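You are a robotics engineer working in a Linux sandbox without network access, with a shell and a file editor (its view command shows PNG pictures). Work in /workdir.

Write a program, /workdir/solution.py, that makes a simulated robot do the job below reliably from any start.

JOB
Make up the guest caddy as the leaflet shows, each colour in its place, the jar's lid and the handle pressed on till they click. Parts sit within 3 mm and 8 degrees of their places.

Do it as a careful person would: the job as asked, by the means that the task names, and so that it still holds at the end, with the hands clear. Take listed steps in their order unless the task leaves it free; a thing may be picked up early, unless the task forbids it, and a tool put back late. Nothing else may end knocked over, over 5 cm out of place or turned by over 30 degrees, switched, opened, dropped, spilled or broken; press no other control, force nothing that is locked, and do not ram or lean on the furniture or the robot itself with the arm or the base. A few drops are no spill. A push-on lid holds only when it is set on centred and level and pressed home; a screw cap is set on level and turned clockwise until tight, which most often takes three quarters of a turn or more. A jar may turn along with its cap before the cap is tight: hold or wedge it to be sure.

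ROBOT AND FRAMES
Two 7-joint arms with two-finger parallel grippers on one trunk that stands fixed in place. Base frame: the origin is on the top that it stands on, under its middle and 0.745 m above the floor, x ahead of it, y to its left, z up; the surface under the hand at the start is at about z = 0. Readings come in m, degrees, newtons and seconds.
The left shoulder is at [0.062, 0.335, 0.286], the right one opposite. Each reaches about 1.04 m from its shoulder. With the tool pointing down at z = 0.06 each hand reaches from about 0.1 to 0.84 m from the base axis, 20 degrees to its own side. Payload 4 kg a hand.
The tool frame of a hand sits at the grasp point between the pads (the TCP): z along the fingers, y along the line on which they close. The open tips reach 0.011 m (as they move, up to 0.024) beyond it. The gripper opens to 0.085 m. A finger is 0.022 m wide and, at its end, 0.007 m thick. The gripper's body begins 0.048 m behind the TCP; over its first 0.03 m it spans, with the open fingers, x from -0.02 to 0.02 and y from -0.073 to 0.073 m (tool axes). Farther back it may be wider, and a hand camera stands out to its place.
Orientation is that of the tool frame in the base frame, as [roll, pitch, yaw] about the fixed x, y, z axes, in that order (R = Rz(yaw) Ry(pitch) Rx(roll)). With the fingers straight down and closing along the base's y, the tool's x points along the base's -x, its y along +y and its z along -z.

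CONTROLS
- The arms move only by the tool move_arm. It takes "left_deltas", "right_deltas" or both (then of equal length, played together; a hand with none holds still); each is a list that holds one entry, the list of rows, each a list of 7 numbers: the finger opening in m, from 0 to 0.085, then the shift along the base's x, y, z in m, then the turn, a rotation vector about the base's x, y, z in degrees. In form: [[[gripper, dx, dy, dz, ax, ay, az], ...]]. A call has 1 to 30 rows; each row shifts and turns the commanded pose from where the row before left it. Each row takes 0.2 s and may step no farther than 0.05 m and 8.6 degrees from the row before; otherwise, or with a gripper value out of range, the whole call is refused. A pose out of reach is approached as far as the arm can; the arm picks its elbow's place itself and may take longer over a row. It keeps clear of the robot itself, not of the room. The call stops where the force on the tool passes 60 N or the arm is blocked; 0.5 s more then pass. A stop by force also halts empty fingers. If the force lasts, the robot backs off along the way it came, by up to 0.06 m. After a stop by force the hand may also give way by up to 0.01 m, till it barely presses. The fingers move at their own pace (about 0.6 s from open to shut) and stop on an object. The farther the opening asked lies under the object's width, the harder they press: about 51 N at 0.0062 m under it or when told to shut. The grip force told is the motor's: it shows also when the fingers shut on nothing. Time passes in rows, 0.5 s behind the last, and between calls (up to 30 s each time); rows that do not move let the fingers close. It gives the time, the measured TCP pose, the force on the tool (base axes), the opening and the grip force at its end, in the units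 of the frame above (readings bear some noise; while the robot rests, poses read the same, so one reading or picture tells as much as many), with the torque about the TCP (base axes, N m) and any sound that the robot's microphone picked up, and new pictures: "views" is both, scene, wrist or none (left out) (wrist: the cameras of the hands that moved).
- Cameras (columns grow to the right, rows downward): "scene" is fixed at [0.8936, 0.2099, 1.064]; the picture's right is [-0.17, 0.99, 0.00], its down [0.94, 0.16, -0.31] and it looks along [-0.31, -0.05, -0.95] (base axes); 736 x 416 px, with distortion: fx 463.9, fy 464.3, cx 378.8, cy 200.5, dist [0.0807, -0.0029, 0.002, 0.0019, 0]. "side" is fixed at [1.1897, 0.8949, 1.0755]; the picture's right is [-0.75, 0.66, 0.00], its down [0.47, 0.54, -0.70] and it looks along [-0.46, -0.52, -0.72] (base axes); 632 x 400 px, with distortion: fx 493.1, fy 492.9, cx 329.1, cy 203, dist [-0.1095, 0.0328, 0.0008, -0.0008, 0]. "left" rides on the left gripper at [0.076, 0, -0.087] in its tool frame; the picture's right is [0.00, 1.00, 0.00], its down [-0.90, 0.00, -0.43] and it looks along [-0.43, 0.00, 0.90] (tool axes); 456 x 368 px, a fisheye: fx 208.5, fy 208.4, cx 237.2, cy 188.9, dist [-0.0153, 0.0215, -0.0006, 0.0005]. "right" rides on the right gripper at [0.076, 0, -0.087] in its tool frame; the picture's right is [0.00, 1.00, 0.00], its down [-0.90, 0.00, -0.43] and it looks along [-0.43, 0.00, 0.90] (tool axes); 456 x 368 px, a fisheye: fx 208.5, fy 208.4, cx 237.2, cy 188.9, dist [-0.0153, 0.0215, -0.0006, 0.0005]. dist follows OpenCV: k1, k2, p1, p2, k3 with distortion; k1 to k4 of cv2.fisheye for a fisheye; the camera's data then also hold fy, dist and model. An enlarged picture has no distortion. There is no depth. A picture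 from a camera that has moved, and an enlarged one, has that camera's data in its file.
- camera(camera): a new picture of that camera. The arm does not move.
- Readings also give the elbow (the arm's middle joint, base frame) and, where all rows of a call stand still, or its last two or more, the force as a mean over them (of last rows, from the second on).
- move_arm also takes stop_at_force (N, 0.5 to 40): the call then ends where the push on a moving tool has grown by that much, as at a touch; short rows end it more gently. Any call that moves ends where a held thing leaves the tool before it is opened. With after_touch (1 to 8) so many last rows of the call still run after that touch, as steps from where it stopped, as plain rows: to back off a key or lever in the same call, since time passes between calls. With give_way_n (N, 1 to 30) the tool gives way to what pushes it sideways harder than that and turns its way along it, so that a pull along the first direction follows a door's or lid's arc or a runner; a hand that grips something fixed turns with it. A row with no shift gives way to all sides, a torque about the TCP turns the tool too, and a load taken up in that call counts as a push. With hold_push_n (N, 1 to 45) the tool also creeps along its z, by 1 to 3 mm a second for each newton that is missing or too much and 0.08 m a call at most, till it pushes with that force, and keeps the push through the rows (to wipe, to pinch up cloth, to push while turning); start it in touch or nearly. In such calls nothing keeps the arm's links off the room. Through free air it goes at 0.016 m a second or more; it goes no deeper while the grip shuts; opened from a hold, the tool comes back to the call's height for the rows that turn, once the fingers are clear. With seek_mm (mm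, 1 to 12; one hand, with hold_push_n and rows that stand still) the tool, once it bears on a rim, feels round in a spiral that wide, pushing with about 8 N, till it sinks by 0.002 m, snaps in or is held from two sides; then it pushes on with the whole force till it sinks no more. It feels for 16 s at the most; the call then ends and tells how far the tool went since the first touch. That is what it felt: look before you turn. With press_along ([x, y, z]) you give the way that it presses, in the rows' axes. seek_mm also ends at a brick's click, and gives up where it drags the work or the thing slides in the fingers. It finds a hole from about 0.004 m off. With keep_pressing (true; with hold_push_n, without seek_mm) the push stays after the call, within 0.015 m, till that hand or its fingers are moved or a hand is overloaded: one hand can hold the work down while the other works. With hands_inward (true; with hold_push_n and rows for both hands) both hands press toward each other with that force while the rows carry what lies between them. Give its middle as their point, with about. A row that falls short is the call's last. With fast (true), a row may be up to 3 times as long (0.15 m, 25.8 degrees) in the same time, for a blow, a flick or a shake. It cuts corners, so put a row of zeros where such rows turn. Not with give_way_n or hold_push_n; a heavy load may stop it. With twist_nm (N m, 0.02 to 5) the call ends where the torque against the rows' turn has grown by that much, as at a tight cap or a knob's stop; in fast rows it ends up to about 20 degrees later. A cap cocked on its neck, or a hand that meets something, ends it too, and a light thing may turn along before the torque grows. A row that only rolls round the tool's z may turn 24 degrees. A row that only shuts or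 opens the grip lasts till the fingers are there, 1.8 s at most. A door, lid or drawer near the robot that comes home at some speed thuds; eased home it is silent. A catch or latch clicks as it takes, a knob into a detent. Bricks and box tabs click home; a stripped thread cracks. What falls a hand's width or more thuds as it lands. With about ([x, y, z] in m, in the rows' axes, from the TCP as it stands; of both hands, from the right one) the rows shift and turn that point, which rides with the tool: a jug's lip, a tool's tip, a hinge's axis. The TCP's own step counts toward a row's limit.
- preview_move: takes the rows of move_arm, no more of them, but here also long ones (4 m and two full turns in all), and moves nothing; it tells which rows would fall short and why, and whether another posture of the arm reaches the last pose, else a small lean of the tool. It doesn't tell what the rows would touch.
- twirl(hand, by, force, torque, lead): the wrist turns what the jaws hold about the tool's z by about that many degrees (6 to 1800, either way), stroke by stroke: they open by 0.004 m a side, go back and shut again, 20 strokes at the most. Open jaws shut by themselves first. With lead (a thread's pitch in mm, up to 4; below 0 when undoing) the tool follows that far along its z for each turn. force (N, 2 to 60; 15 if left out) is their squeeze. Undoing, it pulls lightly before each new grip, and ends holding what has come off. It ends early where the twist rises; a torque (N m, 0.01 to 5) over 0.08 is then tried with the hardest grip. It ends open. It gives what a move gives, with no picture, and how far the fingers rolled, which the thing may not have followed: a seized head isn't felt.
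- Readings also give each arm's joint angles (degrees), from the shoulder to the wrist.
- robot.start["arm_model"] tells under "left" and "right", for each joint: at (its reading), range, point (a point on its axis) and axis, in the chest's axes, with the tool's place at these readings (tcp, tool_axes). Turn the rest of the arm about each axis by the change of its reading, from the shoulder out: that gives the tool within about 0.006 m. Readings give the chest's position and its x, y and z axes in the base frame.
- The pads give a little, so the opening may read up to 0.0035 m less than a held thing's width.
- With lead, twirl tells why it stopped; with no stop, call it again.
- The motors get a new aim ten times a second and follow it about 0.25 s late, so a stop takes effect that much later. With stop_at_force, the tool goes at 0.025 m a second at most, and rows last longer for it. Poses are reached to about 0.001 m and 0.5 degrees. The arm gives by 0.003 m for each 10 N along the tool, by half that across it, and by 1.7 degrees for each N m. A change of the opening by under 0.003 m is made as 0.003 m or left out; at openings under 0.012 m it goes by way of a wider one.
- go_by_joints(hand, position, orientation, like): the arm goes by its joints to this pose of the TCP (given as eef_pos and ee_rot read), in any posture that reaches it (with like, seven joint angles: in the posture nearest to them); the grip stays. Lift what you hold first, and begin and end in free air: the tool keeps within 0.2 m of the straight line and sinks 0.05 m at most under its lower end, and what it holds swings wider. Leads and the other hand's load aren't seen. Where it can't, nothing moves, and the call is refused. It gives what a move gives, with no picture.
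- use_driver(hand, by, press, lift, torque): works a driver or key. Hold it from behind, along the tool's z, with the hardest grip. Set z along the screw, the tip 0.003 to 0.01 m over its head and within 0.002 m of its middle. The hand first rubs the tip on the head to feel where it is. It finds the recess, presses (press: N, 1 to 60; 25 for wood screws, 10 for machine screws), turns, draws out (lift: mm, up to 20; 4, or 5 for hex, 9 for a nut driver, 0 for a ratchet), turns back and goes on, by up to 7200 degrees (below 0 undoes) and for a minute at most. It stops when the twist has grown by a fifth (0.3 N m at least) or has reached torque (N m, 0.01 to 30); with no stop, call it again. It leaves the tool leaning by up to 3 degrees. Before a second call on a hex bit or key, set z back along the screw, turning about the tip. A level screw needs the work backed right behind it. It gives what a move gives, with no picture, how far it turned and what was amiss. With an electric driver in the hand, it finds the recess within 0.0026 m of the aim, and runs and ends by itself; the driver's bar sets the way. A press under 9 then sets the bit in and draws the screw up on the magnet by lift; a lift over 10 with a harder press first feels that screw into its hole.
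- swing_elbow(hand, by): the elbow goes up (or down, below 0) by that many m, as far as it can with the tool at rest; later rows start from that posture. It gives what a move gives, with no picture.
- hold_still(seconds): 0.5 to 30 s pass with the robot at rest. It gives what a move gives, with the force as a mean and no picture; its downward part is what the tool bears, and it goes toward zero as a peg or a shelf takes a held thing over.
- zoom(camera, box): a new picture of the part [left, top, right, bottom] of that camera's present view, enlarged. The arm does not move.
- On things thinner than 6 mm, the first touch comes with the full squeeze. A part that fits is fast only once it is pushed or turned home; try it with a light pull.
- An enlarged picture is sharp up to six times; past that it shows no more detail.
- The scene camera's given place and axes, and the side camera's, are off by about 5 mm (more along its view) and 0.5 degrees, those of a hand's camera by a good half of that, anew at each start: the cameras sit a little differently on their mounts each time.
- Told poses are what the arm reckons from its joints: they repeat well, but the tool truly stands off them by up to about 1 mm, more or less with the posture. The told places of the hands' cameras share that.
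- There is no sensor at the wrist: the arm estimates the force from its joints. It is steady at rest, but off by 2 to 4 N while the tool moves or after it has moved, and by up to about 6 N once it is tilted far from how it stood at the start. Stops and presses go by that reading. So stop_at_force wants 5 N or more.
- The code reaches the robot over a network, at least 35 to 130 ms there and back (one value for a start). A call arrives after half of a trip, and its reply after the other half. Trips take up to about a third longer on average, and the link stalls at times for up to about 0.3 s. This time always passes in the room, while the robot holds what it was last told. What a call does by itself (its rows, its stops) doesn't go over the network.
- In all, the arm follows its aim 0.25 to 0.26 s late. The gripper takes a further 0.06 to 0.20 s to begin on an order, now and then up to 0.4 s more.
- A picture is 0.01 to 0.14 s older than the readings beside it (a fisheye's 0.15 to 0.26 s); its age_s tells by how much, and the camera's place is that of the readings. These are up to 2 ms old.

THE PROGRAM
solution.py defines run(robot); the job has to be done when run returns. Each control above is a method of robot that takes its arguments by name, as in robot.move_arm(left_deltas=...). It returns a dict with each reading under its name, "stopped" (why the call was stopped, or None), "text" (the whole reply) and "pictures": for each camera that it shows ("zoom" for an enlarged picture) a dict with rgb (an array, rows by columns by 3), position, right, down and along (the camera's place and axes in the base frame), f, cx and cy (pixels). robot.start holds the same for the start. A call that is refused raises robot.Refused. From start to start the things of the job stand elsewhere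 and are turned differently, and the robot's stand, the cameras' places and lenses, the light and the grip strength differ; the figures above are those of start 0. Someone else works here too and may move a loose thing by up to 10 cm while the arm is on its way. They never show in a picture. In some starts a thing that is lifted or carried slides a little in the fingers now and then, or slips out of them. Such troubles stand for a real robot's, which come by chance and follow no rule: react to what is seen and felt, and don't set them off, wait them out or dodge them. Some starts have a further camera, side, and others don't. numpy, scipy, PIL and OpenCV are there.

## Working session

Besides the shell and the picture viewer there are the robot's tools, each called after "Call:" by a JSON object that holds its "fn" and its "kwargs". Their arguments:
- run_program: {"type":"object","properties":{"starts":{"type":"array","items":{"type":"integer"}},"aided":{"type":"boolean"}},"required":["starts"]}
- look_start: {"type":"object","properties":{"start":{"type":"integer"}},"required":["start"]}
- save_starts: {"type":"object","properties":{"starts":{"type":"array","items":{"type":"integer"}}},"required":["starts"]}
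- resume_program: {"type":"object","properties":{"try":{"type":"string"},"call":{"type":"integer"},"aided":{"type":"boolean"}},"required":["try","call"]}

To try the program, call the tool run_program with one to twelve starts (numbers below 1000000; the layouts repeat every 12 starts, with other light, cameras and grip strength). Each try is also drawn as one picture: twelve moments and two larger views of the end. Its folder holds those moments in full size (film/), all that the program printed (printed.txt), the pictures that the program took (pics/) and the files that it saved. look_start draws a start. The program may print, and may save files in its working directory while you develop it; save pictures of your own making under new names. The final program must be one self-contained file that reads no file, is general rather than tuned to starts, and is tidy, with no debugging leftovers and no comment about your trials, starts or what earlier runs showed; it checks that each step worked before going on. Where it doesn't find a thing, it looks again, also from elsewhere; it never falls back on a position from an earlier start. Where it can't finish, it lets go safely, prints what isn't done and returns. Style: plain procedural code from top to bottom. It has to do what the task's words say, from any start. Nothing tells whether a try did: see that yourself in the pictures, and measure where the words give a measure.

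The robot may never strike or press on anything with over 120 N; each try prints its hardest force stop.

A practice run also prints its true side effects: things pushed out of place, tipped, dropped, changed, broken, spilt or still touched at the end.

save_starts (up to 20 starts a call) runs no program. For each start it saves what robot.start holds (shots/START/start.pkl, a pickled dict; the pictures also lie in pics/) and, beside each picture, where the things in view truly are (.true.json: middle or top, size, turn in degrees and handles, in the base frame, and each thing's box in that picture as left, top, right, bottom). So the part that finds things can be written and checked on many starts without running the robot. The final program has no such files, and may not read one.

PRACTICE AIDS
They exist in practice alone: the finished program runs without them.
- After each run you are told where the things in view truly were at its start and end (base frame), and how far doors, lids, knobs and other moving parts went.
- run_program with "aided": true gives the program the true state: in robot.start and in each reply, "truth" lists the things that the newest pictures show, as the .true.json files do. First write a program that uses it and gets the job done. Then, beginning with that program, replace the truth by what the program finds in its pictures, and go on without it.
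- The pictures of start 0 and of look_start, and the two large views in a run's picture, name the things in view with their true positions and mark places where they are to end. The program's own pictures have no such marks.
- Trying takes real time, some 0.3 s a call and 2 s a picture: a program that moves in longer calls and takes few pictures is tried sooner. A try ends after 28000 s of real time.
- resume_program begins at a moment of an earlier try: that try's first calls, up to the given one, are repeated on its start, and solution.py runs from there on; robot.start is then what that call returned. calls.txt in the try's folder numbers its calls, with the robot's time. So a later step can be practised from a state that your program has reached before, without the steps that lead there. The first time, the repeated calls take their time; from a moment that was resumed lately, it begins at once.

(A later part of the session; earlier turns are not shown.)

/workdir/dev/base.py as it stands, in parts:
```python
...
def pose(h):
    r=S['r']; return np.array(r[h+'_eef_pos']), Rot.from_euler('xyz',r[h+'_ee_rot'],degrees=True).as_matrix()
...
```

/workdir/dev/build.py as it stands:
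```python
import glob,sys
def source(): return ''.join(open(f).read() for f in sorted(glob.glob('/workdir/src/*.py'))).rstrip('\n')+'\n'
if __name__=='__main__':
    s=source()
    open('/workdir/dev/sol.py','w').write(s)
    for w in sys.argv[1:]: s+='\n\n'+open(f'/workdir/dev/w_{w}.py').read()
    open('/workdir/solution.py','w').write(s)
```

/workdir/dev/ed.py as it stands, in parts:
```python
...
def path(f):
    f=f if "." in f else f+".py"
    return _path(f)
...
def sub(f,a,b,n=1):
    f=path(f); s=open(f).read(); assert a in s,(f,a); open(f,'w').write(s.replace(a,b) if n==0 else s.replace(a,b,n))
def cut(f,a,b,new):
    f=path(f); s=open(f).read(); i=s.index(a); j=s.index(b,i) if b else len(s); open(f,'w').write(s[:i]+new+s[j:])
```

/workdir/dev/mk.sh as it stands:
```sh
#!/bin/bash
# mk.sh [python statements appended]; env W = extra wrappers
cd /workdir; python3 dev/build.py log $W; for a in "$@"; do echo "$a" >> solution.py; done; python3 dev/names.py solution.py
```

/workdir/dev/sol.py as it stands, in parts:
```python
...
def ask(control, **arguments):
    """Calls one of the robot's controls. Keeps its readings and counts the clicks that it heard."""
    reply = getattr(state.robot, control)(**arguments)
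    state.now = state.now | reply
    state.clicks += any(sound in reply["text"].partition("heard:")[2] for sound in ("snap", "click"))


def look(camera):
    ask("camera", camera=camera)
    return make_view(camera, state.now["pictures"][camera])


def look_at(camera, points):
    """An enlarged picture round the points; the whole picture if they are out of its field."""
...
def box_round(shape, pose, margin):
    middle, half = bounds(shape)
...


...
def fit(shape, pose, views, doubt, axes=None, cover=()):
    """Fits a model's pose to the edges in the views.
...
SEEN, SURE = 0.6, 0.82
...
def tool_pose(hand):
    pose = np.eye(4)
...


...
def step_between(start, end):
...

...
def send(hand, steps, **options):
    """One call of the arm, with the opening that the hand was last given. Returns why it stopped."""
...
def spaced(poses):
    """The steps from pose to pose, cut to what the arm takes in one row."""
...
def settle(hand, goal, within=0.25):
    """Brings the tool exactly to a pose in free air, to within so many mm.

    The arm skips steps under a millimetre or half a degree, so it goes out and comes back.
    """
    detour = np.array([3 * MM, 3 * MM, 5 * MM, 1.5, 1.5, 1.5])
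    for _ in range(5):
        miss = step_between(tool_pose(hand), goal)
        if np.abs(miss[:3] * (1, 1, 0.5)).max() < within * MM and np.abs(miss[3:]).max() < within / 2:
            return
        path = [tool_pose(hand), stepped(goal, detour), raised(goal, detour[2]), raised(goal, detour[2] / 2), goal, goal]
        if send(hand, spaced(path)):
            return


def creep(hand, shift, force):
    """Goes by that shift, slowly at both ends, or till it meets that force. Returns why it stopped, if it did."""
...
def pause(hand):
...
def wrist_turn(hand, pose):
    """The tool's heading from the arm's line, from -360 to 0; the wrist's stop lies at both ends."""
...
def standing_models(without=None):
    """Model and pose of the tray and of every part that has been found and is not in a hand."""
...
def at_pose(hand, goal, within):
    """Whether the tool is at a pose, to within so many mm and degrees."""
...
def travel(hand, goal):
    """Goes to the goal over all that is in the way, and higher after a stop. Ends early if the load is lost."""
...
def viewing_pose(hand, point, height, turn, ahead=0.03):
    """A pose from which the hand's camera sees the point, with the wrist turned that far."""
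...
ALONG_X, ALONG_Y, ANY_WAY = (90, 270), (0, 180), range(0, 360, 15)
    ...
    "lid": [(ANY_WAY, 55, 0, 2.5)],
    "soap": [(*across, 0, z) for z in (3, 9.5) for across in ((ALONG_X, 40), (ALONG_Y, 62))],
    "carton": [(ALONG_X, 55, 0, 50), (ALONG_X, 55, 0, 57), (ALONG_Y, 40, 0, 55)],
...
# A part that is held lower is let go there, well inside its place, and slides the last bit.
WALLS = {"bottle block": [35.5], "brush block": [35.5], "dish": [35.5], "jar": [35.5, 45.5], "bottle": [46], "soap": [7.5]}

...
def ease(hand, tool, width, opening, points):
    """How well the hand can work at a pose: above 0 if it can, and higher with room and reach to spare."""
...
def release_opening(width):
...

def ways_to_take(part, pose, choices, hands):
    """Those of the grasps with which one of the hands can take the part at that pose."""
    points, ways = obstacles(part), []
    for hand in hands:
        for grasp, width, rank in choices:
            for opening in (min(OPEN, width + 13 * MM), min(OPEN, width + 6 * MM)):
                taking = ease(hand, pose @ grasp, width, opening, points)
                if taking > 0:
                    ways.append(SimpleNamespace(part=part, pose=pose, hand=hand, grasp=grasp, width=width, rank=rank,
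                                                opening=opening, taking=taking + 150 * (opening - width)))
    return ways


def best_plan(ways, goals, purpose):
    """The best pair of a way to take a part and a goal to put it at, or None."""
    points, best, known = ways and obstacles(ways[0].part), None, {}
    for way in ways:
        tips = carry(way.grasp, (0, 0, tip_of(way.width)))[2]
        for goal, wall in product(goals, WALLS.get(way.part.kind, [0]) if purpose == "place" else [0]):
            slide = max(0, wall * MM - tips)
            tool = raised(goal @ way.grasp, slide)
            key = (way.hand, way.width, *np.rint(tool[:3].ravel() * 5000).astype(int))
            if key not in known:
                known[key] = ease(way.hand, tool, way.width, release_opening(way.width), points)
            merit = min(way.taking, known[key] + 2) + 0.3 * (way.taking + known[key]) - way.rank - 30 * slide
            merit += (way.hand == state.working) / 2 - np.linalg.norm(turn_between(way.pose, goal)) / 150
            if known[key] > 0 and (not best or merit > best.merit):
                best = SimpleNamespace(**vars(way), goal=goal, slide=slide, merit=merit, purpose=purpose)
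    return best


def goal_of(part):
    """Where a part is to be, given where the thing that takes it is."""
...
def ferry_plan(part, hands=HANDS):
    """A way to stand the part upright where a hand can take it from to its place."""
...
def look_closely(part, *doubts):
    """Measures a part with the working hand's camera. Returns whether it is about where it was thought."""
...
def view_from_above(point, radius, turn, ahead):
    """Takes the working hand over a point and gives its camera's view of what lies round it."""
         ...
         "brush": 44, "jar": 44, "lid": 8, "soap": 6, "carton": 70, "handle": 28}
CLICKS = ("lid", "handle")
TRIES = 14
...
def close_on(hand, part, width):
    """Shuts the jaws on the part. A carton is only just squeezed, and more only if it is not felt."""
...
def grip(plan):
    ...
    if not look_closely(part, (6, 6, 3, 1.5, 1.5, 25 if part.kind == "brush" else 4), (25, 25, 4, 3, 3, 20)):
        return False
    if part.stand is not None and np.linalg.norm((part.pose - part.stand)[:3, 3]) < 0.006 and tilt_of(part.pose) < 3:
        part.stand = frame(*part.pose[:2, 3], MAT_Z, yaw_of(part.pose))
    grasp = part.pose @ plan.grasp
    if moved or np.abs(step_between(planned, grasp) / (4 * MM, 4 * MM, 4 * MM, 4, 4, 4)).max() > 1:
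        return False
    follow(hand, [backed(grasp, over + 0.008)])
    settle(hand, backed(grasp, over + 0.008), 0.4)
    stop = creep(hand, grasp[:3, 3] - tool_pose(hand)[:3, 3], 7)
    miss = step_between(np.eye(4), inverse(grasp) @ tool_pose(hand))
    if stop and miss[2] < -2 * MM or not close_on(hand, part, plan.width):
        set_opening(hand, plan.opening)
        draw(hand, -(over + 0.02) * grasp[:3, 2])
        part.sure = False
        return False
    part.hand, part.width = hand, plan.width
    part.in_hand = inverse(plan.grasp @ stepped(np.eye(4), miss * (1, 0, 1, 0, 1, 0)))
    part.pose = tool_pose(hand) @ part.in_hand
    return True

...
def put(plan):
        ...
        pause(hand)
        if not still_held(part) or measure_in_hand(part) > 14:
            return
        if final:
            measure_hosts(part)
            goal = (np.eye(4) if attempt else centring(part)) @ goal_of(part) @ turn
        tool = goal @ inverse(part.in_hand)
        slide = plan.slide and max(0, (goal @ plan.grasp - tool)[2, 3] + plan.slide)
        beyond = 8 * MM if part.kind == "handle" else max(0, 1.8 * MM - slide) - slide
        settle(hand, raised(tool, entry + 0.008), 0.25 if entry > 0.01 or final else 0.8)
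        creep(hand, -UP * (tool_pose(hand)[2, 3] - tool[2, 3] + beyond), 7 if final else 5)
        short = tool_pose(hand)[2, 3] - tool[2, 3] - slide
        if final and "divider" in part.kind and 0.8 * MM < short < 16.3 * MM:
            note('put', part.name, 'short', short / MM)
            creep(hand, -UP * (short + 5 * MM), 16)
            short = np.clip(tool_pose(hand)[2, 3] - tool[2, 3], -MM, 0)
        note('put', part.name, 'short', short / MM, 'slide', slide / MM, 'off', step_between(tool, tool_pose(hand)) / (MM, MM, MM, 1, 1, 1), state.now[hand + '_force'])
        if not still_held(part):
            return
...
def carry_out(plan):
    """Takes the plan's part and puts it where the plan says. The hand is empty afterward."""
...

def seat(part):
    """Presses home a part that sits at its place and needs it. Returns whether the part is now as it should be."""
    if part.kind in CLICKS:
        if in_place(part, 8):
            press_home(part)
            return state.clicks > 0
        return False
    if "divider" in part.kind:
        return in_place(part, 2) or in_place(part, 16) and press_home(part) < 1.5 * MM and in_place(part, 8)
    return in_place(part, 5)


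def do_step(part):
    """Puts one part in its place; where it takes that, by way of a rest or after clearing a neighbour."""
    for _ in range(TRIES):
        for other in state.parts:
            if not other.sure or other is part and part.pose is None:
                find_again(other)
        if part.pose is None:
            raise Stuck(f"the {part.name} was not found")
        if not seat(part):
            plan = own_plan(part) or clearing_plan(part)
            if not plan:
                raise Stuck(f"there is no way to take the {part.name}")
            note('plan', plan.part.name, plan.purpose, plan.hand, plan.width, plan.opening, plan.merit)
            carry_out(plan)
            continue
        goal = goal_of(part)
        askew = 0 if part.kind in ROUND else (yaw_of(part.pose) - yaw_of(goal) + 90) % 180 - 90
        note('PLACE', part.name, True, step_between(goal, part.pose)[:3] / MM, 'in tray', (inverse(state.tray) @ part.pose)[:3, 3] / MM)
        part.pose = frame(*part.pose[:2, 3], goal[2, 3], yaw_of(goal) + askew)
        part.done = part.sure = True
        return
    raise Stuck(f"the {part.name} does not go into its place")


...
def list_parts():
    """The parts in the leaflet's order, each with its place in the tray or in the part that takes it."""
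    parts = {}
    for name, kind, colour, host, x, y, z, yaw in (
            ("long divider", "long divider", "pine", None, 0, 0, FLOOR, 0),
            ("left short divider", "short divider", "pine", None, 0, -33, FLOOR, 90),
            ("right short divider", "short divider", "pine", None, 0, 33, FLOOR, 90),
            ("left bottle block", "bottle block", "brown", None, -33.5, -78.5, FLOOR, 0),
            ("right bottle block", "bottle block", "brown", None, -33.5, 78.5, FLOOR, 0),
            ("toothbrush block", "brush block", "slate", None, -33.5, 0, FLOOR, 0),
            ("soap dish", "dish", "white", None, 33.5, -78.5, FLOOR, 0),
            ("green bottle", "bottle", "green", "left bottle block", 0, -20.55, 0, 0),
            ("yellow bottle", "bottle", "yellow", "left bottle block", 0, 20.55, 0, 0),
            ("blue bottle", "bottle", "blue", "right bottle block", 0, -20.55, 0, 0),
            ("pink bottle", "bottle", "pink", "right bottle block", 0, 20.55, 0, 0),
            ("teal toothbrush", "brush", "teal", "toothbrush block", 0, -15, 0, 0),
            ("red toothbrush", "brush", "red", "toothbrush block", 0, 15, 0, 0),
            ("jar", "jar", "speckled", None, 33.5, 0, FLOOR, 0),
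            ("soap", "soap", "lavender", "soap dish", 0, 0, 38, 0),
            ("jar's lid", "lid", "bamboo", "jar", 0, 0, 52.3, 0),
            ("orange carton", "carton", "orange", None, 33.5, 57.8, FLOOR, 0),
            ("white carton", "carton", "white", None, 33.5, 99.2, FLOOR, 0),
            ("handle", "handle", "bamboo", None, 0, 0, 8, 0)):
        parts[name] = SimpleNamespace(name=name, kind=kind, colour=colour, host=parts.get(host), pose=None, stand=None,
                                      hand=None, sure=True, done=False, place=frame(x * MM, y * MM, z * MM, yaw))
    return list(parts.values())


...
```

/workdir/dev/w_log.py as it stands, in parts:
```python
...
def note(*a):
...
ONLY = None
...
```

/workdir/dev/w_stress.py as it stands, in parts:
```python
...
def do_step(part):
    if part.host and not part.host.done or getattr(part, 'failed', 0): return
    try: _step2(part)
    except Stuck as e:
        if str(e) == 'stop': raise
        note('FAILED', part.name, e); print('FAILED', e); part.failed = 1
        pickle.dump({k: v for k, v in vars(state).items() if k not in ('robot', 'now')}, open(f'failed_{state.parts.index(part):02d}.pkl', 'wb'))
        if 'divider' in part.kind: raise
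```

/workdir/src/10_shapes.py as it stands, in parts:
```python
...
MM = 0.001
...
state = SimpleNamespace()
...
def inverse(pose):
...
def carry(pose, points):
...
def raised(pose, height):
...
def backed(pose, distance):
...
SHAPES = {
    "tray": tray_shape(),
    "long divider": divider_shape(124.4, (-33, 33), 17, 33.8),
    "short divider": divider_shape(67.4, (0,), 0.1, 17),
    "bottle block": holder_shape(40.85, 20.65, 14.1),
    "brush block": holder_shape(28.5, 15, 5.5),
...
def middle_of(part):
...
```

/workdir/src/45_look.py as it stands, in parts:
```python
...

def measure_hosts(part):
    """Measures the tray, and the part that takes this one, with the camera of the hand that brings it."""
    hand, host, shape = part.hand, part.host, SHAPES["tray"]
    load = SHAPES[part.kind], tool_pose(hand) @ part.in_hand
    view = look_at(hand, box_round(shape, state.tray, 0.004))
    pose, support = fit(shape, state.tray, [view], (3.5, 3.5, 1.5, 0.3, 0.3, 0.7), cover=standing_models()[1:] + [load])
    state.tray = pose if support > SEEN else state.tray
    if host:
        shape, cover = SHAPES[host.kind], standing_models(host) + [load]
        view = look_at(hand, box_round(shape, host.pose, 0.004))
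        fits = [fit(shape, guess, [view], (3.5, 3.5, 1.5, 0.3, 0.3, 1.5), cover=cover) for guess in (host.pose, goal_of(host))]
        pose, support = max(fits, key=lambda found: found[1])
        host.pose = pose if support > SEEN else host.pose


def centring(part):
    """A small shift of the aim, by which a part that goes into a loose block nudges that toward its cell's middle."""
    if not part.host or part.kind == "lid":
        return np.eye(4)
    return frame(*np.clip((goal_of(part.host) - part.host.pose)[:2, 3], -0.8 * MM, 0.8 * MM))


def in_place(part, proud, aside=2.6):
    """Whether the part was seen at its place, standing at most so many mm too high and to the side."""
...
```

```bash
cd /workdir; cat dev/ld.py dev/rf.py dev/t17.py; cd dev; python3 t16.py 029_start1011 029_start1012 029_start1013 028_start32 028_start33
```

```text
from sol import *
import sol,pickle,glob,sys,json,dbg,time
np.set_printoptions(precision=2,suppress=True,linewidth=200)
sol.note=lambda *a:print(*a)
def load_state(run,k):
    f=glob.glob(f'/workdir/runs/{run}/state_{k:02d}_*.pkl')[0]
    vars(state).update(pickle.load(open(f,'rb'))); state.now=pickle.load(open(f'/workdir/runs/{run}/first.pkl','rb'))
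    for a,b in zip(state.parts,list_parts()):
        for k,v in vars(b).items(): vars(a).setdefault(k,v)
    return {p.name:p for p in state.parts}
def load_view(run,name,camera,width=0.085):
    pic=json.load(open(f'/workdir/runs/{run}/pics/{name}.json')); pic['rgb']=cv2.imread(f'/workdir/runs/{run}/pics/{name}.png')[:,:,::-1].copy()
    v=make_view(camera,pic)
    v.hands=[(gripper_shape(width),v.told@inverse(state.seat[camera]),camera)] if camera in HANDS else []
    return v
def tp(P): return step_between(np.eye(4),inverse(state.tray)@P)/(MM,MM,MM,1,1,1)
def load_round(run,k,tag='round'):
    st,name,V,rest=pickle.load(open(f'/workdir/runs/{run}/{tag}_{k}.pkl','rb'))
    vars(state).update(st); state.now=pickle.load(open(f'/workdir/runs/{run}/first.pkl','rb')); views=[]
    for v in V:
        v=SimpleNamespace(**v); v.lens['rgb']=cv2.imdecode(v.lens['rgb'],1); v.soft=cv2.GaussianBlur(16*np.sqrt(np.asarray(v.lens['rgb'],np.float32)+8),(0,0),.8); views.append(v)
    return next(p for p in state.parts if p.name==name),views,rest
def pt(six): return state.tray@stepped(np.eye(4),np.array(six)*(MM,MM,MM,1,1,1))
from sol import *
import sol,pickle,glob,sys,dbg
np.set_printoptions(precision=2,suppress=True,linewidth=200)
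def loadfit(run,i):
    name,pose,v,doubt,axes,cover,T=pickle.load(open(f'/workdir/runs/{run}/fits/{i:03d}.pkl','rb'))
    v=SimpleNamespace(**v); v.lens['rgb']=cv2.imdecode(v.lens['rgb'],1); v.soft=cv2.GaussianBlur(16*np.sqrt(np.asarray(v.lens['rgb'],np.float32)+8),(0,0),.8)
    return SimpleNamespace(name=name,pose=pose,view=v,doubt=doubt,axes=axes,cover=cover,T=T)
def scaled(shape,k):
    return [(p[0],*[x*k if not isinstance(x,int) else x for x in p[1:]]) for p in shape]
def rel(F,T):
    A=F.axes if F.axes is not None else frame(*F.pose[:3,3])
    return step_between(inverse(A)@F.pose,inverse(A)@T)/(MM,MM,MM,1,1,1)
from ld import *
import re,os
rows=[]
for run in sys.argv[1:]:
    P=load_state(run,16); soap=P['soap']; dish=P['soap dish']
    print(run,[l[:60] for l in open(f'/workdir/runs/{run}/log.txt').read().split('PLACE soap True')[1].split('\n')[:24] if ' fit ' not in l])
    fs=sorted(glob.glob(f'/workdir/runs/{run}/pics/*.json'),key=lambda f:int(os.path.basename(f).split('_')[0]))
    n0=int(glob.glob(f'/workdir/runs/{run}/state_15_*')[0].split('call')[1][:-4]); ims=[]
    for f in fs:
        n=int(os.path.basename(f).split('_')[0]); pic=json.load(open(f))
        if n<n0-30: continue
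        cam='scene' if pic['position'][2]>1 else 'left'
        v=load_view(run,os.path.basename(f)[:-5],cam); v.hands=[]
        y,x=np.meshgrid(np.linspace(-.045,.045,150),np.linspace(-.036,.036,120))
        G=carry(dish.pose if abs(yaw_of(inverse(state.tray)@dish.pose))<90 else dish.pose@frame(yaw=180),np.stack([x,y,0*x+.044],-1))
        if in_sight(v,G.reshape(-1,3)).mean()<.9: continue
        im=pixels_at(v,v.lens['rgb'],G).copy(); cv2.putText(im,f'{n}{cam[0]}',(2,12),0,.45,(255,0,0),1); ims.append(im)
    print(n0,len(ims)); ims=(ims+[ims[0]*0]*20)[:20]; rows+= [np.hstack(ims[:10]),np.hstack(ims[10:])]
cv2.imwrite('a.png',np.vstack(rows)[:,:,::-1])
029_start1011 (0.9,0.6) |jar's lid (2.3,-0.0) PRESS (-2.6,1.0) |orange carton (3.6,0.0)d(2.0,-0.8) |white carton (3.7,0.6)d(2.1,-0.3) (3.8,0.5) |handle (3.8,0.8)d(2.3,-0.3) (3.6,0.4)d(2.4,-0.6) PRESS (3.7,0.7)d(2.6,-0.4)
029_start1012 (1.0,0.4) |jar's lid (5.9,-0.6)d(2.6,0.3) PRESS (5.7,0.1)d(2.2,0.3) |orange carton (3.4,1.7)d(1.8,0.8) |white carton (3.6,0.4)d(1.9,0.0) (4.0,0.8)d(2.0,0.5) (4.0,0.8)d(2.0,0.5) |handle (3.5,0.4)d(1.5,-0.0) (3.6,0.5)d(2.0,0.0) PRESS (-1.0,0.5)d(0.1,0.1)
029_start1013 (-1.3,0.5) |jar's lid (-1.6,-2.0)d(0.9,0.2) (-1.5,4.0) PRESS (-1.7,3.9)d(1.3,0.2) |orange carton (0.3,0.4)d(1.2,0.8) |white carton (0.5,0.2)d(1.6,0.7) (0.7,-0.2)d(1.8,0.7) |handle (-1.2,0.3)d(-0.1,0.1) (-1.4,0.6)d(0.1,0.4) PRESS (0.2,-0.0)
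028_start32 (-1.0,-0.6) |jar's lid PRESS (-0.8,-2.1) |orange carton |white carton (0.5,-0.6)d(0.4,0.3) |handle (0.2,-0.7)d(0.4,-0.4) PRESS (-0.3,-0.6)d(0.6,-0.1) (-0.3,-0.6)d(0.6,-0.1)
028_start33 (0.6,0.2) |jar's lid (-3.1,-0.5) PRESS |orange carton |white carton (1.4,0.5)d(0.3,-0.8) (1.4,0.5)d(0.3,-0.8) |handle (1.2,-0.2)d(0.6,-1.2) PRESS (1.4,0.2)d(-1.0,-0.8) (1.4,0.2)d(-1.0,-0.8)
```

```bash
cd /workdir; cp -r src dev/src_bak6; cat dev/res.sh; cat dev/ed.py; cat > dev/w_soap.py <<'EOF'
def _true(tag):
    hand = state.working
    for cam in ('scene', hand):
        look(cam)
        T = {t['name']: t for t in state.now.get('truth', [])}
        s = [(n[:10], (carry(inverse(state.tray), t['centre']) / MM).round(1), t.get('yaw'), t.get('tilt')) for n, t in T.items() if 'soap' in n and 'centre' in t]
        if s: return note('TRUE', tag, s)
_step3 = do_step
def do_step(part):
    if part.name != 'soap' or ONLY and state.parts.index(part) not in ONLY: return _step3(part)
    for k in range(5):
        _step3(part); _true('after'); ask('hold_still', seconds=10); _true('10 s')
        if k == 4: return
        view_from_above(part.pose[:3, 3], 0.15, -180, 0.03); look_closely(part, (2, 2, 2, 2, 2, 3), (6, 6, 6, 8, 8, 20)); note('EST', (inverse(state.tray) @ part.pose)[:3, 3] / MM); _true('above')
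        part.done = False; plan = ferry_plan(part)
        if not plan: return
        carry_out(plan)
EOF
grep -n "w_" dev/build.py; W=soap dev/res.sh 028_start32 0 "ONLY=[0,1,2,6,13,14,15]; STOP=16"
```

```text
#!/bin/bash
# res.sh RUN K [statements]
f=$(ls /workdir/runs/$1/state_$(printf %02d $2)_* | head -1); echo $f; shift; shift; W="drop" /workdir/dev/mk.sh "RESUME='$f'" "$@"
import os
def path(f):
    f=f if "." in f else f+".py"
    return _path(f)
def _path(f): return '/workdir/'+f if os.path.exists('/workdir/'+f) else '/workdir/src/'+f
def sub(f,a,b,n=1):
    f=path(f); s=open(f).read(); assert a in s,(f,a); open(f,'w').write(s.replace(a,b) if n==0 else s.replace(a,b,n))
def cut(f,a,b,new):
    f=path(f); s=open(f).read(); i=s.index(a); j=s.index(b,i) if b else len(s); open(f,'w').write(s[:i]+new+s[j:])
6:    for w in sys.argv[1:]: s+='\n\n'+open(f'/workdir/dev/w_{w}.py').read()
/workdir/runs/028_start32/state_00_call72.pkl
```

```bash
cd /workdir; sed -i 's/W="drop" /W="drop $W" /' dev/res.sh; cat > /tmp/e.py <<'EOF'
import sys; sys.path.insert(0,'/workdir/dev')
from ed import *
sub('50_job','''    settle(hand, backed(grasp, over + 0.008), 0.4)
    stop = creep(hand, grasp[:3, 3] - tool_pose(hand)[:3, 3], 7)
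    miss = step_between(np.eye(4), inverse(grasp) @ tool_pose(hand))
    if stop and miss[2] < -2 * MM or not close_on(hand, part, plan.width):
''','''    if not settle(hand, backed(grasp, over + 0.008), 0.4):
        part.failed.append((hand, grasp))
        return False
    creep(hand, grasp[:3, 3] - tool_pose(hand)[:3, 3], 7)
    miss = step_between(np.eye(4), inverse(grasp) @ tool_pose(hand))
    if miss[2] < -2.5 * MM or not close_on(hand, part, plan.width):
        part.failed.append((hand, grasp))
''')
sub('30_motion','''    """Brings the tool exactly to a pose in free air, to within so many mm.
''','''    """Brings the tool exactly to a pose in free air, to within so many mm. Returns whether it came close.
''')
sub('30_motion','''np.abs(miss[3:]).max() < within / 2:
            return
''','''np.abs(miss[3:]).max() < within / 2:
            break
''')
sub('30_motion','''        if send(hand, spaced(path)):
            return
''','''        if send(hand, spaced(path)):
            break
    return at_pose(hand, goal, 2.5)
''')
sub('50_job','''        beyond = 8 * MM if part.kind == "handle" else max(0, 1.8 * MM - slide) - slide
        settle(hand, raised(tool, entry + 0.008), 0.25 if entry > 0.01 or final else 0.8)
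''','''        beyond = BEYOND.get(part.kind, max(0, 1.8 - slide / MM)) * MM - slide
        if not settle(hand, raised(tool, entry + 0.008), 0.25 if entry > 0.01 or final else 0.8):
            part.failed.append((hand, tool))
            return
''')
sub('50_job','''CLICKS = (''','''# How far under its place a part is told to go, where that differs from a light touch (mm).
BEYOND = {"handle": 8, "carton": -0.6}
CLICKS = (''')
sub('50_job','''hand=None, sure=True, done=False, place=''','''hand=None, sure=True, done=False, failed=[], place=''')
sub('40_plan','''def ways_to_take(part, pose, choices, hands):''','''def failures(part, hand, tool):
    """How often that hand has failed with the part at about that pose."""
    return sum(hand == other and np.abs(step_between(tool, pose) / (MM, MM, MM, 1, 1, 1)).max() < 6 for other, pose in part.failed)


def ways_to_take(part, pose, choices, hands):''')
sub('40_plan','''                    ways.append(SimpleNamespace(part=part, pose=pose, hand=hand, grasp=grasp, width=width, rank=rank,
                                                opening=opening, taking=taking + 150 * (opening - width)))
''','''                    ways.append(SimpleNamespace(part=part, pose=pose, hand=hand, grasp=grasp, width=width, opening=opening,
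                                                rank=rank + 1.5 * failures(part, hand, pose @ grasp),
                                                taking=taking + 150 * (opening - width)))
''')
sub('40_plan','''                known[key] = ease(way.hand, tool, way.width, release_opening(way.width), points)
''','''                known[key] = ease(way.hand, tool, way.width, release_opening(way.width), points)
                known[key] /= 1 + failures(way.part, way.hand, tool)
''')
s=open('/workdir/dev/w_stress.py').read().replace("getattr(part, 'failed', 0)","getattr(part, 'gave_up', 0)").replace("part.failed = 1","part.gave_up = 1"); open('/workdir/dev/w_stress.py','w').write(s)
EOF
python3 /tmp/e.py; cat dev/w_drop.py; W=soap dev/res.sh 028_start32 0 "ONLY=[0,1,2,6,13,14,15]; STOP=16"
```

```text
DROPS = {}
_put = put
def put(plan):
    part = plan.part
    d = DROPS.pop(part.name, None)
    if not d: return _put(plan)
    hand = part.hand
    poses = [state.tray @ frame(d[0] * MM, d[1] * MM, d[2] * MM, d[3]) @ turned(1, s * d[4]) for s in (1, -1)]
    tools = [pose @ t @ inverse(part.in_hand) for pose in poses for t in symmetries('bottle' if part.kind == 'brush' else part.kind)]
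    tool = min(tools, key=lambda t: abs(wrist_turn(hand, t) + 180) + 1000 * (not reaches(hand, t)) + 1000 * stretch(hand, t))
    travel(hand, tool); note('DROP', part.name)
    if part.hand and feels(hand, part): set_opening(hand, part.width + .03); pause(hand)
    still_held(part)
/workdir/runs/028_start32/state_00_call72.pkl
```

Call:
{"fn": "resume_program", "kwargs": {"try": "028_start32", "call": 72, "aided": true}}

```text
start 32: the program ran to its end; ended at 965 s after 541 calls; force stops 0; side effects: none; picture: runs/032_start32/film.png
truly, at the start (base frame, m): long divider middle [0.668, 0.21, 0.029], turned 90.0 degrees; short divider middle [0.605, -0.045, 0.029], turned 90.0 degrees; short divider middle [0.605, 0.465, 0.029], turned 90.0 degrees; bottle block middle [0.437, 0.005, 0.034], turned 90.0 degrees; bottle block middle [0.437, 0.415, 0.034], turned 90.0 degrees; toothbrush block middle [0.457, -0.091, 0.034], turned -88.0 degrees; soap dish middle [0.522, -0.005, 0.034], turned 90.0 degrees; lavender soap middle [0.528, -0.18, 0.023], turned 149.0 degrees; travel shampoo bottle middle [0.687, -0.146, 0.054], turned -48.0 degrees; travel conditioner bottle middle [0.566, 0.595, 0.054], turned -85.0 degrees; travel body wash bottle middle [0.408, -0.153, 0.054], turned 125.0 degrees; travel lotion bottle middle [0.652, -0.095, 0.054], turned 178.0 degrees; travel toothbrush middle [0.428, 0.554, 0.076], turned 90.0 degrees; travel toothbrush middle [0.478, 0.602, 0.076], turned 90.0 degrees; bath cap carton middle [0.437, 0.502, 0.047], turned 90.0 degrees; nail kit carton middle [0.56, 0.429, 0.047], turned -179.0 degrees
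truly, at the end (base frame, m): long divider middle [0.546, 0.21, 0.035], turned 90.0 degrees; short divider middle [0.546, 0.177, 0.035], turned 0.0 degrees; short divider middle [0.546, 0.243, 0.035], turned 0.0 degrees; bottle block middle [0.437, 0.005, 0.034], turned 90.0 degrees; bottle block middle [0.437, 0.415, 0.034], turned 90.0 degrees; toothbrush block middle [0.457, -0.091, 0.034], turned -88.0 degrees; soap dish middle [0.578, 0.131, 0.04], turned 90.0 degrees; lavender soap middle [0.578, 0.131, 0.067], turned 90.0 degrees; travel shampoo bottle middle [0.687, -0.146, 0.054], turned -48.0 degrees; travel conditioner bottle middle [0.566, 0.595, 0.054], turned -85.0 degrees; travel body wash bottle middle [0.408, -0.153, 0.054], turned 125.0 degrees; travel lotion bottle middle [0.652, -0.095, 0.054], turned 178.0 degrees; travel toothbrush middle [0.428, 0.554, 0.076], turned 90.0 degrees; travel toothbrush middle [0.478, 0.602, 0.076], turned 90.0 degrees; bath cap carton middle [0.437, 0.502, 0.047], turned 90.0 degrees; nail kit carton middle [0.56, 0.429, 0.047], turned -179.0 degrees
```

```bash
cd /workdir; awk '/STEP soap dish/{f=1} f' runs/032_start32/log.txt | grep -E "TRUE|EST|PLACE|put soap|plan soap|in_hand soap|hosts dish" | cut -c1-200
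```

```text
[238] plan soap dish place left 0.058 0.071 14.3363
[262] put soap dish short 0.0954 slide 13.7432 off [ 0.06  0.2  13.84 -0.06  0.1   0.03] [-0.8, -0.2, -0.8]
[266] PLACE soap dish True [-0.15 -0.26  0.18] in tray [ 33.35 -78.75   6.18]
[298] PLACE jar True [-0.   -0.36  0.53] in tray [33.5  -0.36  6.53]
[298] plan soap place left 0.04 0.053 13.998
[318]    fit 47 measure_in_hand soap 0.99 [ 1.36  0.79  1.78  0.1  -0.12 -0.73]
[320]    fit 49 measure_hosts dish 0.96 [ 0.03  0.25  0.39 -0.   -0.    0.12]
[320]    fit 50 measure_hosts dish 0.98 [ 0.01  0.26  0.6  -0.01 -0.    0.18]
[326] put soap short 0.3019 slide 2.9853 off [ 0.23  0.55  3.29 -0.04 -0.06 -0.02] [-0.3, -0.4, 1.0]
[330] PLACE soap True [0.24 0.79 0.72] in tray [ 33.75 -77.44  45.32]
[331] TRUE after [('soap dish', array([ 34.3, -78.1,  28.4]), 90.0, 0), ('lavender s', array([ 34.3, -77.1,  55.4]), 89.0, 0)]
[333] TRUE 10 s [('soap dish', array([ 34.3, -78.1,  28.4]), 90.0, 0), ('lavender s', array([ 34.3, -77.1,  55.4]), 89.0, 0)]
[337] EST [ 33.47 -77.41  47.02]
[338] TRUE above [('soap dish', array([ 34.3, -78.1,  28.4]), 90.0, 0), ('lavender s', array([ 34.3, -77.1,  55.4]), 89.0, 0)]
[352]    fit 55 measure_in_hand soap 0.92 [-0.39  0.59  0.94  0.15  0.36 -0.15]
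[354] put soap short 2.193 slide 0.0 off [-0.12  0.6   2.19 -0.11  0.19 -0.02] [-0.3, -0.6, 1.6]
[358] plan soap place left 0.04 0.053 15.607
[377]    fit 58 measure_in_hand soap 0.99 [ 0.12  0.83 -0.24  0.14 -0.26  0.03]
[379]    fit 60 measure_hosts dish 0.93 [ 0.27  0.12  0.05  0.   -0.   -0.  ]
[379]    fit 61 measure_hosts dish 0.92 [ 0.21  0.08  0.33  0.01 -0.    0.13]
[385] put soap short 0.7553 slide 4.4521 off [ 0.19  0.23  5.21 -0.01 -0.1   0.02] [-2.2, 0.6, 1.6]
[389] PLACE soap True [-0.97  1.37  0.67] in tray [ 32.71 -76.76  45.24]
[390] TRUE after [('soap dish', array([ 34.2, -78.1,  28.3]), 90.0, 0), ('lavender s', array([ 33.2, -76.1,  55.3]), 90.0, 0)]
[392] TRUE 10 s [('soap dish', array([ 34.2, -78.1,  28.3]), 90.0, 0), ('lavender s', array([ 33.2, -76.1,  55.3]), 90.0, 0)]
[396] EST [ 32.67 -76.93  46.41]
[397] TRUE above [('soap dish', array([ 34.2, -78.1,  28.3]), 90.0, 0), ('lavender s', array([ 33.2, -76.1,  55.3]), 90.0, 0)]
[412]    fit 67 measure_in_hand soap 0.91 [-0.27  0.59  0.97  0.17 -0.37 -0.16]
[414] put soap short 3.1427 slide 0.0 off [-0.31  0.69  3.14  0.14  0.17 -0.06] [0.9, 0.1, 1.5]
[418] plan soap place left 0.04 0.053 15.6078
[437]    fit 71 measure_in_hand soap 0.99 [ 0.15  0.6   0.14 -0.01 -0.13  0.18]
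[439]    fit 73 measure_hosts dish 0.94 [-0.35  0.12  0.17  0.   -0.   -0.04]
[439]    fit 74 measure_hosts dish 0.91 [-0.1   0.1   0.44  0.01 -0.    0.12]
[445] put soap short 0.2852 slide 4.6306 off [ 0.82  0.2   4.92 -0.13 -0.14  0.31] [-1.8, 0.4, -1.1]
[449] PLACE soap True [ 1.85 -0.51  1.07] in tray [ 35.21 -78.62  45.76]
[450] TRUE after [('soap dish', array([ 34.2, -78.2,  28.3]), 90.0, 0), ('lavender s', array([ 36.2, -78.2,  55.3]), 91.0, 0)]
[452] TRUE 10 s [('soap dish', array([ 34.2, -78.2,  28.3]), 90.0, 0), ('lavender s', array([ 36.2, -78.2,  55.3]), 91.0, 0)]
[456] EST [ 35.01 -78.94  46.44]
[457] TRUE above [('soap dish', array([ 34.2, -78.2,  28.3]), 90.0, 0), ('lavender s', array([ 36.2, -78.2,  55.3]), 91.0, 0)]
[474]    fit 80 measure_in_hand soap 0.79 [-0.65  0.5   2.3   0.12  0.25  0.01]
[474]    fit 81 measure_in_hand soap 0.87 [-1.12  0.33  3.61  0.17 -0.81 -0.07]
[476] put soap short 4.1746 slide 0.0 off [ 0.37 -0.31  4.17  0.27  0.22 -0.22] [-2.1, 1.4, 2.0]
[480] plan soap place left 0.04 0.053 15.6071
[499]    fit 85 measure_in_hand soap 0.99 [-0.32  0.56  0.11  0.07 -0.37 -0.12]
[501]    fit 87 measure_hosts dish 0.94 [ 0.02  0.19  0.07  0.   -0.    0.  ]
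[501]    fit 88 measure_hosts dish 0.87 [-0.12  0.12  0.43  0.01 -0.    0.07]
[506] put soap short -0.5875 slide 3.9868 off [ 0.16 -0.22  3.4  -0.03 -0.12  0.01] [-1.5, 0.6, -0.6]
[510] PLACE soap True [ 0.18 -1.47  0.61] in tray [ 33.49 -79.57  45.33]
[511] TRUE after [('soap dish', array([ 34.2, -78.4,  28.2]), 90.0, 0), ('lavender s', array([ 34.1, -78.4,  55.2]), 91.0, 0)]
[513] TRUE 10 s [('soap dish', array([ 34.2, -78.4,  28.2]), 90.0, 0), ('lavender s', array([ 34.1, -78.4,  55.2]), 91.0, 0)]
[517] EST [ 33.2  -79.47  46.8 ]
[518] TRUE above [('soap dish', array([ 34.2, -78.4,  28.2]), 90.0, 0), ('lavender s', array([ 34.1, -78.4,  55.2]), 91.0, 0)]
[533] plan soap place left 0.04 0.053 13.7248
[551]    fit 96 measure_in_hand soap 0.99 [ 0.92  0.42  0.88 -0.02  0.55 -0.16]
[553]    fit 98 measure_hosts dish 0.94 [-1.34 -0.43 -0.09  0.02 -0.01 -0.06]
[553]    fit 99 measure_hosts dish 0.93 [-1.32  0.21  0.35  0.01 -0.01  0.05]
[559] put soap short -0.0061 slide 0.0 off [ 0.05 -0.25 -0.01 -0.15 -0.12 -0.19] [-2.5, 0.3, 2.2]
[563] PLACE soap True [ 0.79 -0.2   0.64] in tray [ 32.93 -78.58  45.32]
[564] TRUE after [('soap dish', array([ 33.3, -78.3,  28.3]), 90.0, 0), ('lavender s', array([ 33.3, -78.2,  55.3]), 90.0, 0)]
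[566] TRUE 10 s [('soap dish', array([ 33.3, -78.3,  28.3]), 90.0, 0), ('lavender s', array([ 33.3, -78.2,  55.3]), 90.0, 0)]
[607] PLACE jar's lid True [-1.16  0.45 -0.01] in tray [31.96  0.73 58.32]
```

```bash
cd /workdir; cat > /tmp/e.py <<'EOF'
import sys; sys.path.insert(0,'/workdir/dev')
from ed import *
sub('40_plan','''    "soap": [(*across, 0, z) for z in (3, 9.5) for across in ((ALONG_X, 40), (ALONG_Y, 62))],''','''    "soap": [(*across, 0, z) for across in ((ALONG_X, 40), (ALONG_Y, 62)) for z in (7.5, 9.5)],''')
sub('40_plan','''"bottle": [46], "soap": [7.5]}''','''"bottle": [46]}''')
cut('45_look','def measure_hosts','def centring','''def shift_mat(move):
    """Takes it that the mat has been dragged, and with it the tray and all that stands on either."""
    state.tray = move @ state.tray
    for part in state.parts:
        part.pose = part.pose if part.pose is None or part.hand else move @ part.pose
        part.stand = part.stand if part.stand is None else move @ part.stand


def measure_hosts(part):
    """Measures the tray, and the part that takes this one, with the working hand's camera."""
    hand, host, shape = state.working, part.host, SHAPES["tray"]
    load = [(SHAPES[part.kind], tool_pose(hand) @ part.in_hand)] if part.hand else []
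    view = look_at(hand, box_round(shape, state.tray, 0.004))
    pose, support = fit(shape, state.tray, [view], (3.5, 3.5, 1.5, 0.3, 0.3, 0.7), cover=standing_models()[1:] + load)
    state.tray = pose if support > SEEN else state.tray
    if host:
        shape, cover = SHAPES[host.kind], standing_models(host) + load
        view = look_at(hand, box_round(shape, host.pose, 0.004))
        fits = [fit(shape, guess, [view], (3.5, 3.5, 1.5, 0.3, 0.3, 1.5), cover=cover) for guess in (host.pose, goal_of(host))]
        pose, support = max(fits, key=lambda found: found[1])
        host.pose = pose if support > SEEN else host.pose


''')
open('/workdir/src/45_look.py','a').write('''

def off_centre(part):
    """How many mm a part that has play in what takes it lies from its aim, measured from straight above."""
    hand, point = state.working, middle_of(part)
    travel(hand, viewing_pose(hand, point, 0.15, np.clip(wrist_turn(hand, tool_pose(hand)), -320, -40), 0.065))
    pause(hand)
    look_closely(part, (4, 4, 1, 1, 1, 3))
    measure_hosts(part)
    return np.linalg.norm((part.pose - centring(part) @ goal_of(part))[:2, 3]) / MM
''')
sub('50_job','''def seat(part):''','''def seat(part, attempt):''')
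sub('50_job','''    return in_place(part, 5)
''','''    if part.kind == "soap":
        return in_place(part, 5, 3.5) and off_centre(part) < 1.4 + 0.2 * attempt and in_place(part, 5, 3)
    return in_place(part, 5)
''')
sub('50_job','''    for _ in range(TRIES):''','''    for attempt in range(TRIES):''')
sub('50_job','''if not seat(part):''','''if not seat(part, attempt):''')
EOF
python3 /tmp/e.py; grep -h "measure_hosts tray" runs/02[89]_*/log.txt | awk '{print $6}' | sort -n | awk '{a[NR]=$1} END{print NR; for(i=1;i<=25;i++) printf "%s ", a[i]; print ""; print a[int(NR*.1)], a[int(NR/2)]}'; grep -n -E "measure_hosts tray 0\.[0-6]" runs/02[89]_*/log.txt | cut -c1-160 | head -20
```

```text
164
0.25 0.27 0.27 0.28 0.29 0.29 0.81 0.84 0.84 0.85 0.85 0.85 0.86 0.86 0.86 0.86 0.86 0.86 0.86 0.86 0.87 0.87 0.88 0.88 0.88 
0.86 0.91
runs/029_start1015/log.txt:433:[903]    fit 152 measure_hosts tray 0.27 [ 0.22  0.59 -0.02  0.   -0.   -0.02]
runs/029_start1015/log.txt:436:[913]    fit 154 measure_hosts tray 0.27 [ 0.86  0.49 -0.05  0.   -0.    0.02]
runs/029_start1015/log.txt:439:[923]    fit 156 measure_hosts tray 0.25 [ 0.51  0.57 -0.07  0.   -0.    0.01]
runs/029_start1015/log.txt:451:[961]    fit 163 measure_hosts tray 0.28 [-0.49  0.39  0.    0.   -0.   -0.02]
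runs/029_start1015/log.txt:454:[971]    fit 165 measure_hosts tray 0.29 [ 0.8   0.37 -0.04  0.   -0.    0.06]
runs/029_start1015/log.txt:457:[981]    fit 167 measure_hosts tray 0.29 [ 1.09  0.3  -0.06  0.   -0.    0.04]
```

```bash
cd /workdir; awk '/STEP handle/{f=1} f' runs/029_start1015/log.txt | cut -c1-170 | grep -v "search\|mould" | head -75
```

```text
[767] STEP handle t 1183.3 real 1563
[767] plan handle place left 0.018 0.031 12.4714
[780]   doubted jar 0.4672 [104.26  -7.42 -75.84  39.16 -85.5   36.04]
[781]    fit 114 grip handle 0.89 [-0.34  0.12 -0.48  0.11  0.18 -0.07]
[781]    fit 115 grip handle 0.89 [ 0.16  0.04  0.    0.    0.   -0.02]
[786] grip 17.7 30.8
[789] DROP handle
[789] LOST handle [-123.25   -0.08   40.28    0.44    0.17  179.83]
[793]    fit 116 look_round handle 0.89 [ 0.23 -0.05 -0.33 -0.18 -2.58  0.07]
[793]    fit 117 look_round handle 0.87 [-0.07  0.08  0.   -0.   -0.    0.01]
[793] find_again handle 0.8733 [-122.56   -0.13    0.61    4.09   -0.19 -179.9 ]
[793] plan handle place left 0.018 0.031 12.4556
[800]    fit 118 grip handle 0.9 [ 0.2  -0.24 -0.43  0.11  0.02 -0.08]
[808] grip 17.7 31.0
[812]    fit 119 measure_in_hand handle 0.62 [  0.28   0.34   0.31 -13.14  -0.49   1.04]
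[812]    fit 120 measure_in_hand handle 0.63 [-0.5   0.58  6.25 -9.22 -2.39  0.49]
[813]    fit 121 measure_in_hand handle 0.78 [ -2.3    0.33   4.69  -0.54 -14.2    0.67]
[813]    fit 122 measure_in_hand handle 0.73 [-2.55  0.23 -0.33 -0.47 -9.98  0.39]
[813]    fit 123 measure_in_hand handle 0.65 [ -2.49   0.44   7.44  -0.5  -24.54   0.87]
[813]    fit 124 measure_in_hand handle 0.89 [-0.47  0.25 -0.34 -0.27 -1.67  0.22]
[813]    fit 125 measure_in_hand handle 0.67 [-0.29  0.59 -9.83  0.58 -8.81  0.82]
[813]    fit 126 measure_in_hand handle 0.68 [ 0.79  0.01  0.58 -0.13  1.97  0.08]
[813]    fit 127 measure_in_hand handle 0.7 [ 0.14 -0.31 -0.04 -0.35  1.93 -0.13]
[813]    fit 128 measure_in_hand handle 0.77 [ 0.14 -0.01  1.28  0.22  0.74  0.  ]
[813]    fit 129 measure_in_hand handle 0.7 [ 1.59  0.56  2.19 -0.75  8.23  0.57]
[818]    fit 130 measure_in_hand handle 0.6 [-0.13  0.2   0.02 -6.25 -0.47 -0.01]
[818]    fit 131 measure_in_hand handle 0.52 [-0.06 -0.21 -0.62 -3.65 -1.43 -0.03]
[819]    fit 132 measure_in_hand handle 0.56 [-0.94  0.36 -1.67 -0.76 -7.57  0.21]
[819]    fit 133 measure_in_hand handle 0.66 [ 0.04  0.   -0.32 -0.06 -2.77 -0.05]
[819]    fit 134 measure_in_hand handle 0.55 [-1.19  0.37 -1.01 -0.39 -4.44  0.5 ]
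[819]    fit 135 measure_in_hand handle 0.86 [0.89 0.03 5.37 0.42 1.69 0.04]
[819]    fit 136 measure_in_hand handle 0.57 [-2.05  0.1   0.18 -0.06 -5.22  0.46]
[819]    fit 137 measure_in_hand handle 0.69 [ 1.95  0.23 10.79  0.4  -1.25  0.25]
[819]    fit 138 measure_in_hand handle 0.55 [-0.54  0.02  2.51  0.02 -9.33  0.21]
[819]    fit 139 measure_in_hand handle 0.0 [ 1.94 -0.5  10.62 -0.25 10.49  0.2 ]
[819]    fit 140 measure_in_hand handle 0.54 [1.18 0.42 6.46 0.19 6.36 0.33]
[822]   ! move_arm ['stopped in row 6 (left hand): touch']
[826]    fit 141 look_after handle 0.09 [-0.12 -0.08  0.03  0.11 -0.16  0.02]
[826]    fit 142 look_after handle 0.08 [-0.01 -0.01 -0.    0.    0.   -0.04]
[826]    fit 143 look_after handle 0.04 [ 1.19  0.77 -0.66 -0.84  1.27 -0.25]
[826]    fit 144 look_after handle 0.04 [ 0.19  0.12  0.   -0.   -0.    0.06]
[843] dump round 3 handle
[843] find_again handle 0.8853 [ -38.29 -282.88    5.14   96.66   43.23 -100.59]
[843] plan handle offer right 0.008 0.021 9.6387
[856]   doubted jar 0.4672 [104.46  -6.05 -75.54  39.45 -85.61  35.76]
[857]   doubted jar's lid 0.8465 [-30.99  -0.1   -0.12  -0.05   0.01   0.04]
[858]    fit 145 grip handle 0.91 [ 1.88 -2.57 -0.84 -0.17 -0.14 -0.23]
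[858] plan handle offer right 0.008 0.021 9.6393
[868]   doubted jar 0.4347 [103.96  -7.04 -75.42  39.39 -85.58  35.82]
[869]    fit 146 grip handle 0.93 [ 0.28  0.11 -0.14  0.04 -0.   -0.01]
[873] grip 8.1 42.6
[876]    fit 147 measure_in_hand handle 0.88 [-0.29  0.44  0.34 -0.33 -0.09  0.01]
[882]    fit 148 measure_in_hand handle 0.86 [ 0.48 -0.27  0.13  0.42  0.22  0.18]
[882]    fit 149 measure_in_hand handle 0.89 [ 0.46 -0.26  0.32  0.02  0.52  0.19]
[882] plan over ('place', np.float64(11.895581544687612), array([ 0.  , -0.  ,  0.13]))
[886]    fit 150 grip handle 0.95 [-1.13  1.04 -0.55 -0.17  0.23  0.48]
[892] grip 17.7 30.5
[902]    fit 151 measure_in_hand handle 0.97 [0.21 0.4  0.13 0.28 0.03 0.03]
[903]    fit 152 measure_hosts tray 0.27 [ 0.22  0.59 -0.02  0.   -0.   -0.02]
[909] put handle short -8.3024 slide 0.0 off [-0.42 -0.26 -8.3   0.01 -0.    0.23] [-0.7, 0.4, 1.7]
[912]    fit 153 measure_in_hand handle 0.95 [ 0.11  0.14  0.03 -0.14 -0.   -0.03]
[913]    fit 154 measure_hosts tray 0.27 [ 0.86  0.49 -0.05  0.   -0.    0.02]
[919] put handle short -8.1966 slide 0.0 off [-0.55 -0.58 -8.2   0.02  0.13  0.05] [-0.1, -0.3, 0.8]
[922]    fit 155 measure_in_hand handle 0.96 [-0.1  -0.    0.04 -0.07 -0.04 -0.16]
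[923]    fit 156 measure_hosts tray 0.25 [ 0.51  0.57 -0.07  0.   -0.    0.01]
[929] put handle short -7.941 slide 0.0 off [-0.05  0.52 -7.94  0.    0.01  0.09] [0.1, 0.0, 0.6]
[933]    fit 157 measure_in_hand handle 0.88 [0.19 0.1  0.12 0.17 0.09 0.14]
[933]    fit 158 measure_in_hand handle 0.86 [ 0.28 -0.06 -1.43  0.74 -0.96  0.22]
[939]   ! move_arm ['stopped in row 19 (left hand): touch']
[939] put handle short -0.9783 slide 0.0 off [-0.18 -0.12 -0.98  0.12 -0.44 -0.19] [0.1, 0.5, 1.3]
[943]    fit 159 look_after handle 0.86 [ 0.09 -0.06 -0.09 -0.01  0.17  0.02]
[943]    fit 160 look_after handle 0.83 [ 0.24 -0.03  0.    0.    0.   -0.03]
[943] plan handle place left 0.018 0.031 12.4701
[950]    fit 161 grip handle 0.87 [-0.55  0.27 -0.37  0.07  0.18  0.01]
[956] grip 17.7 30.2
```

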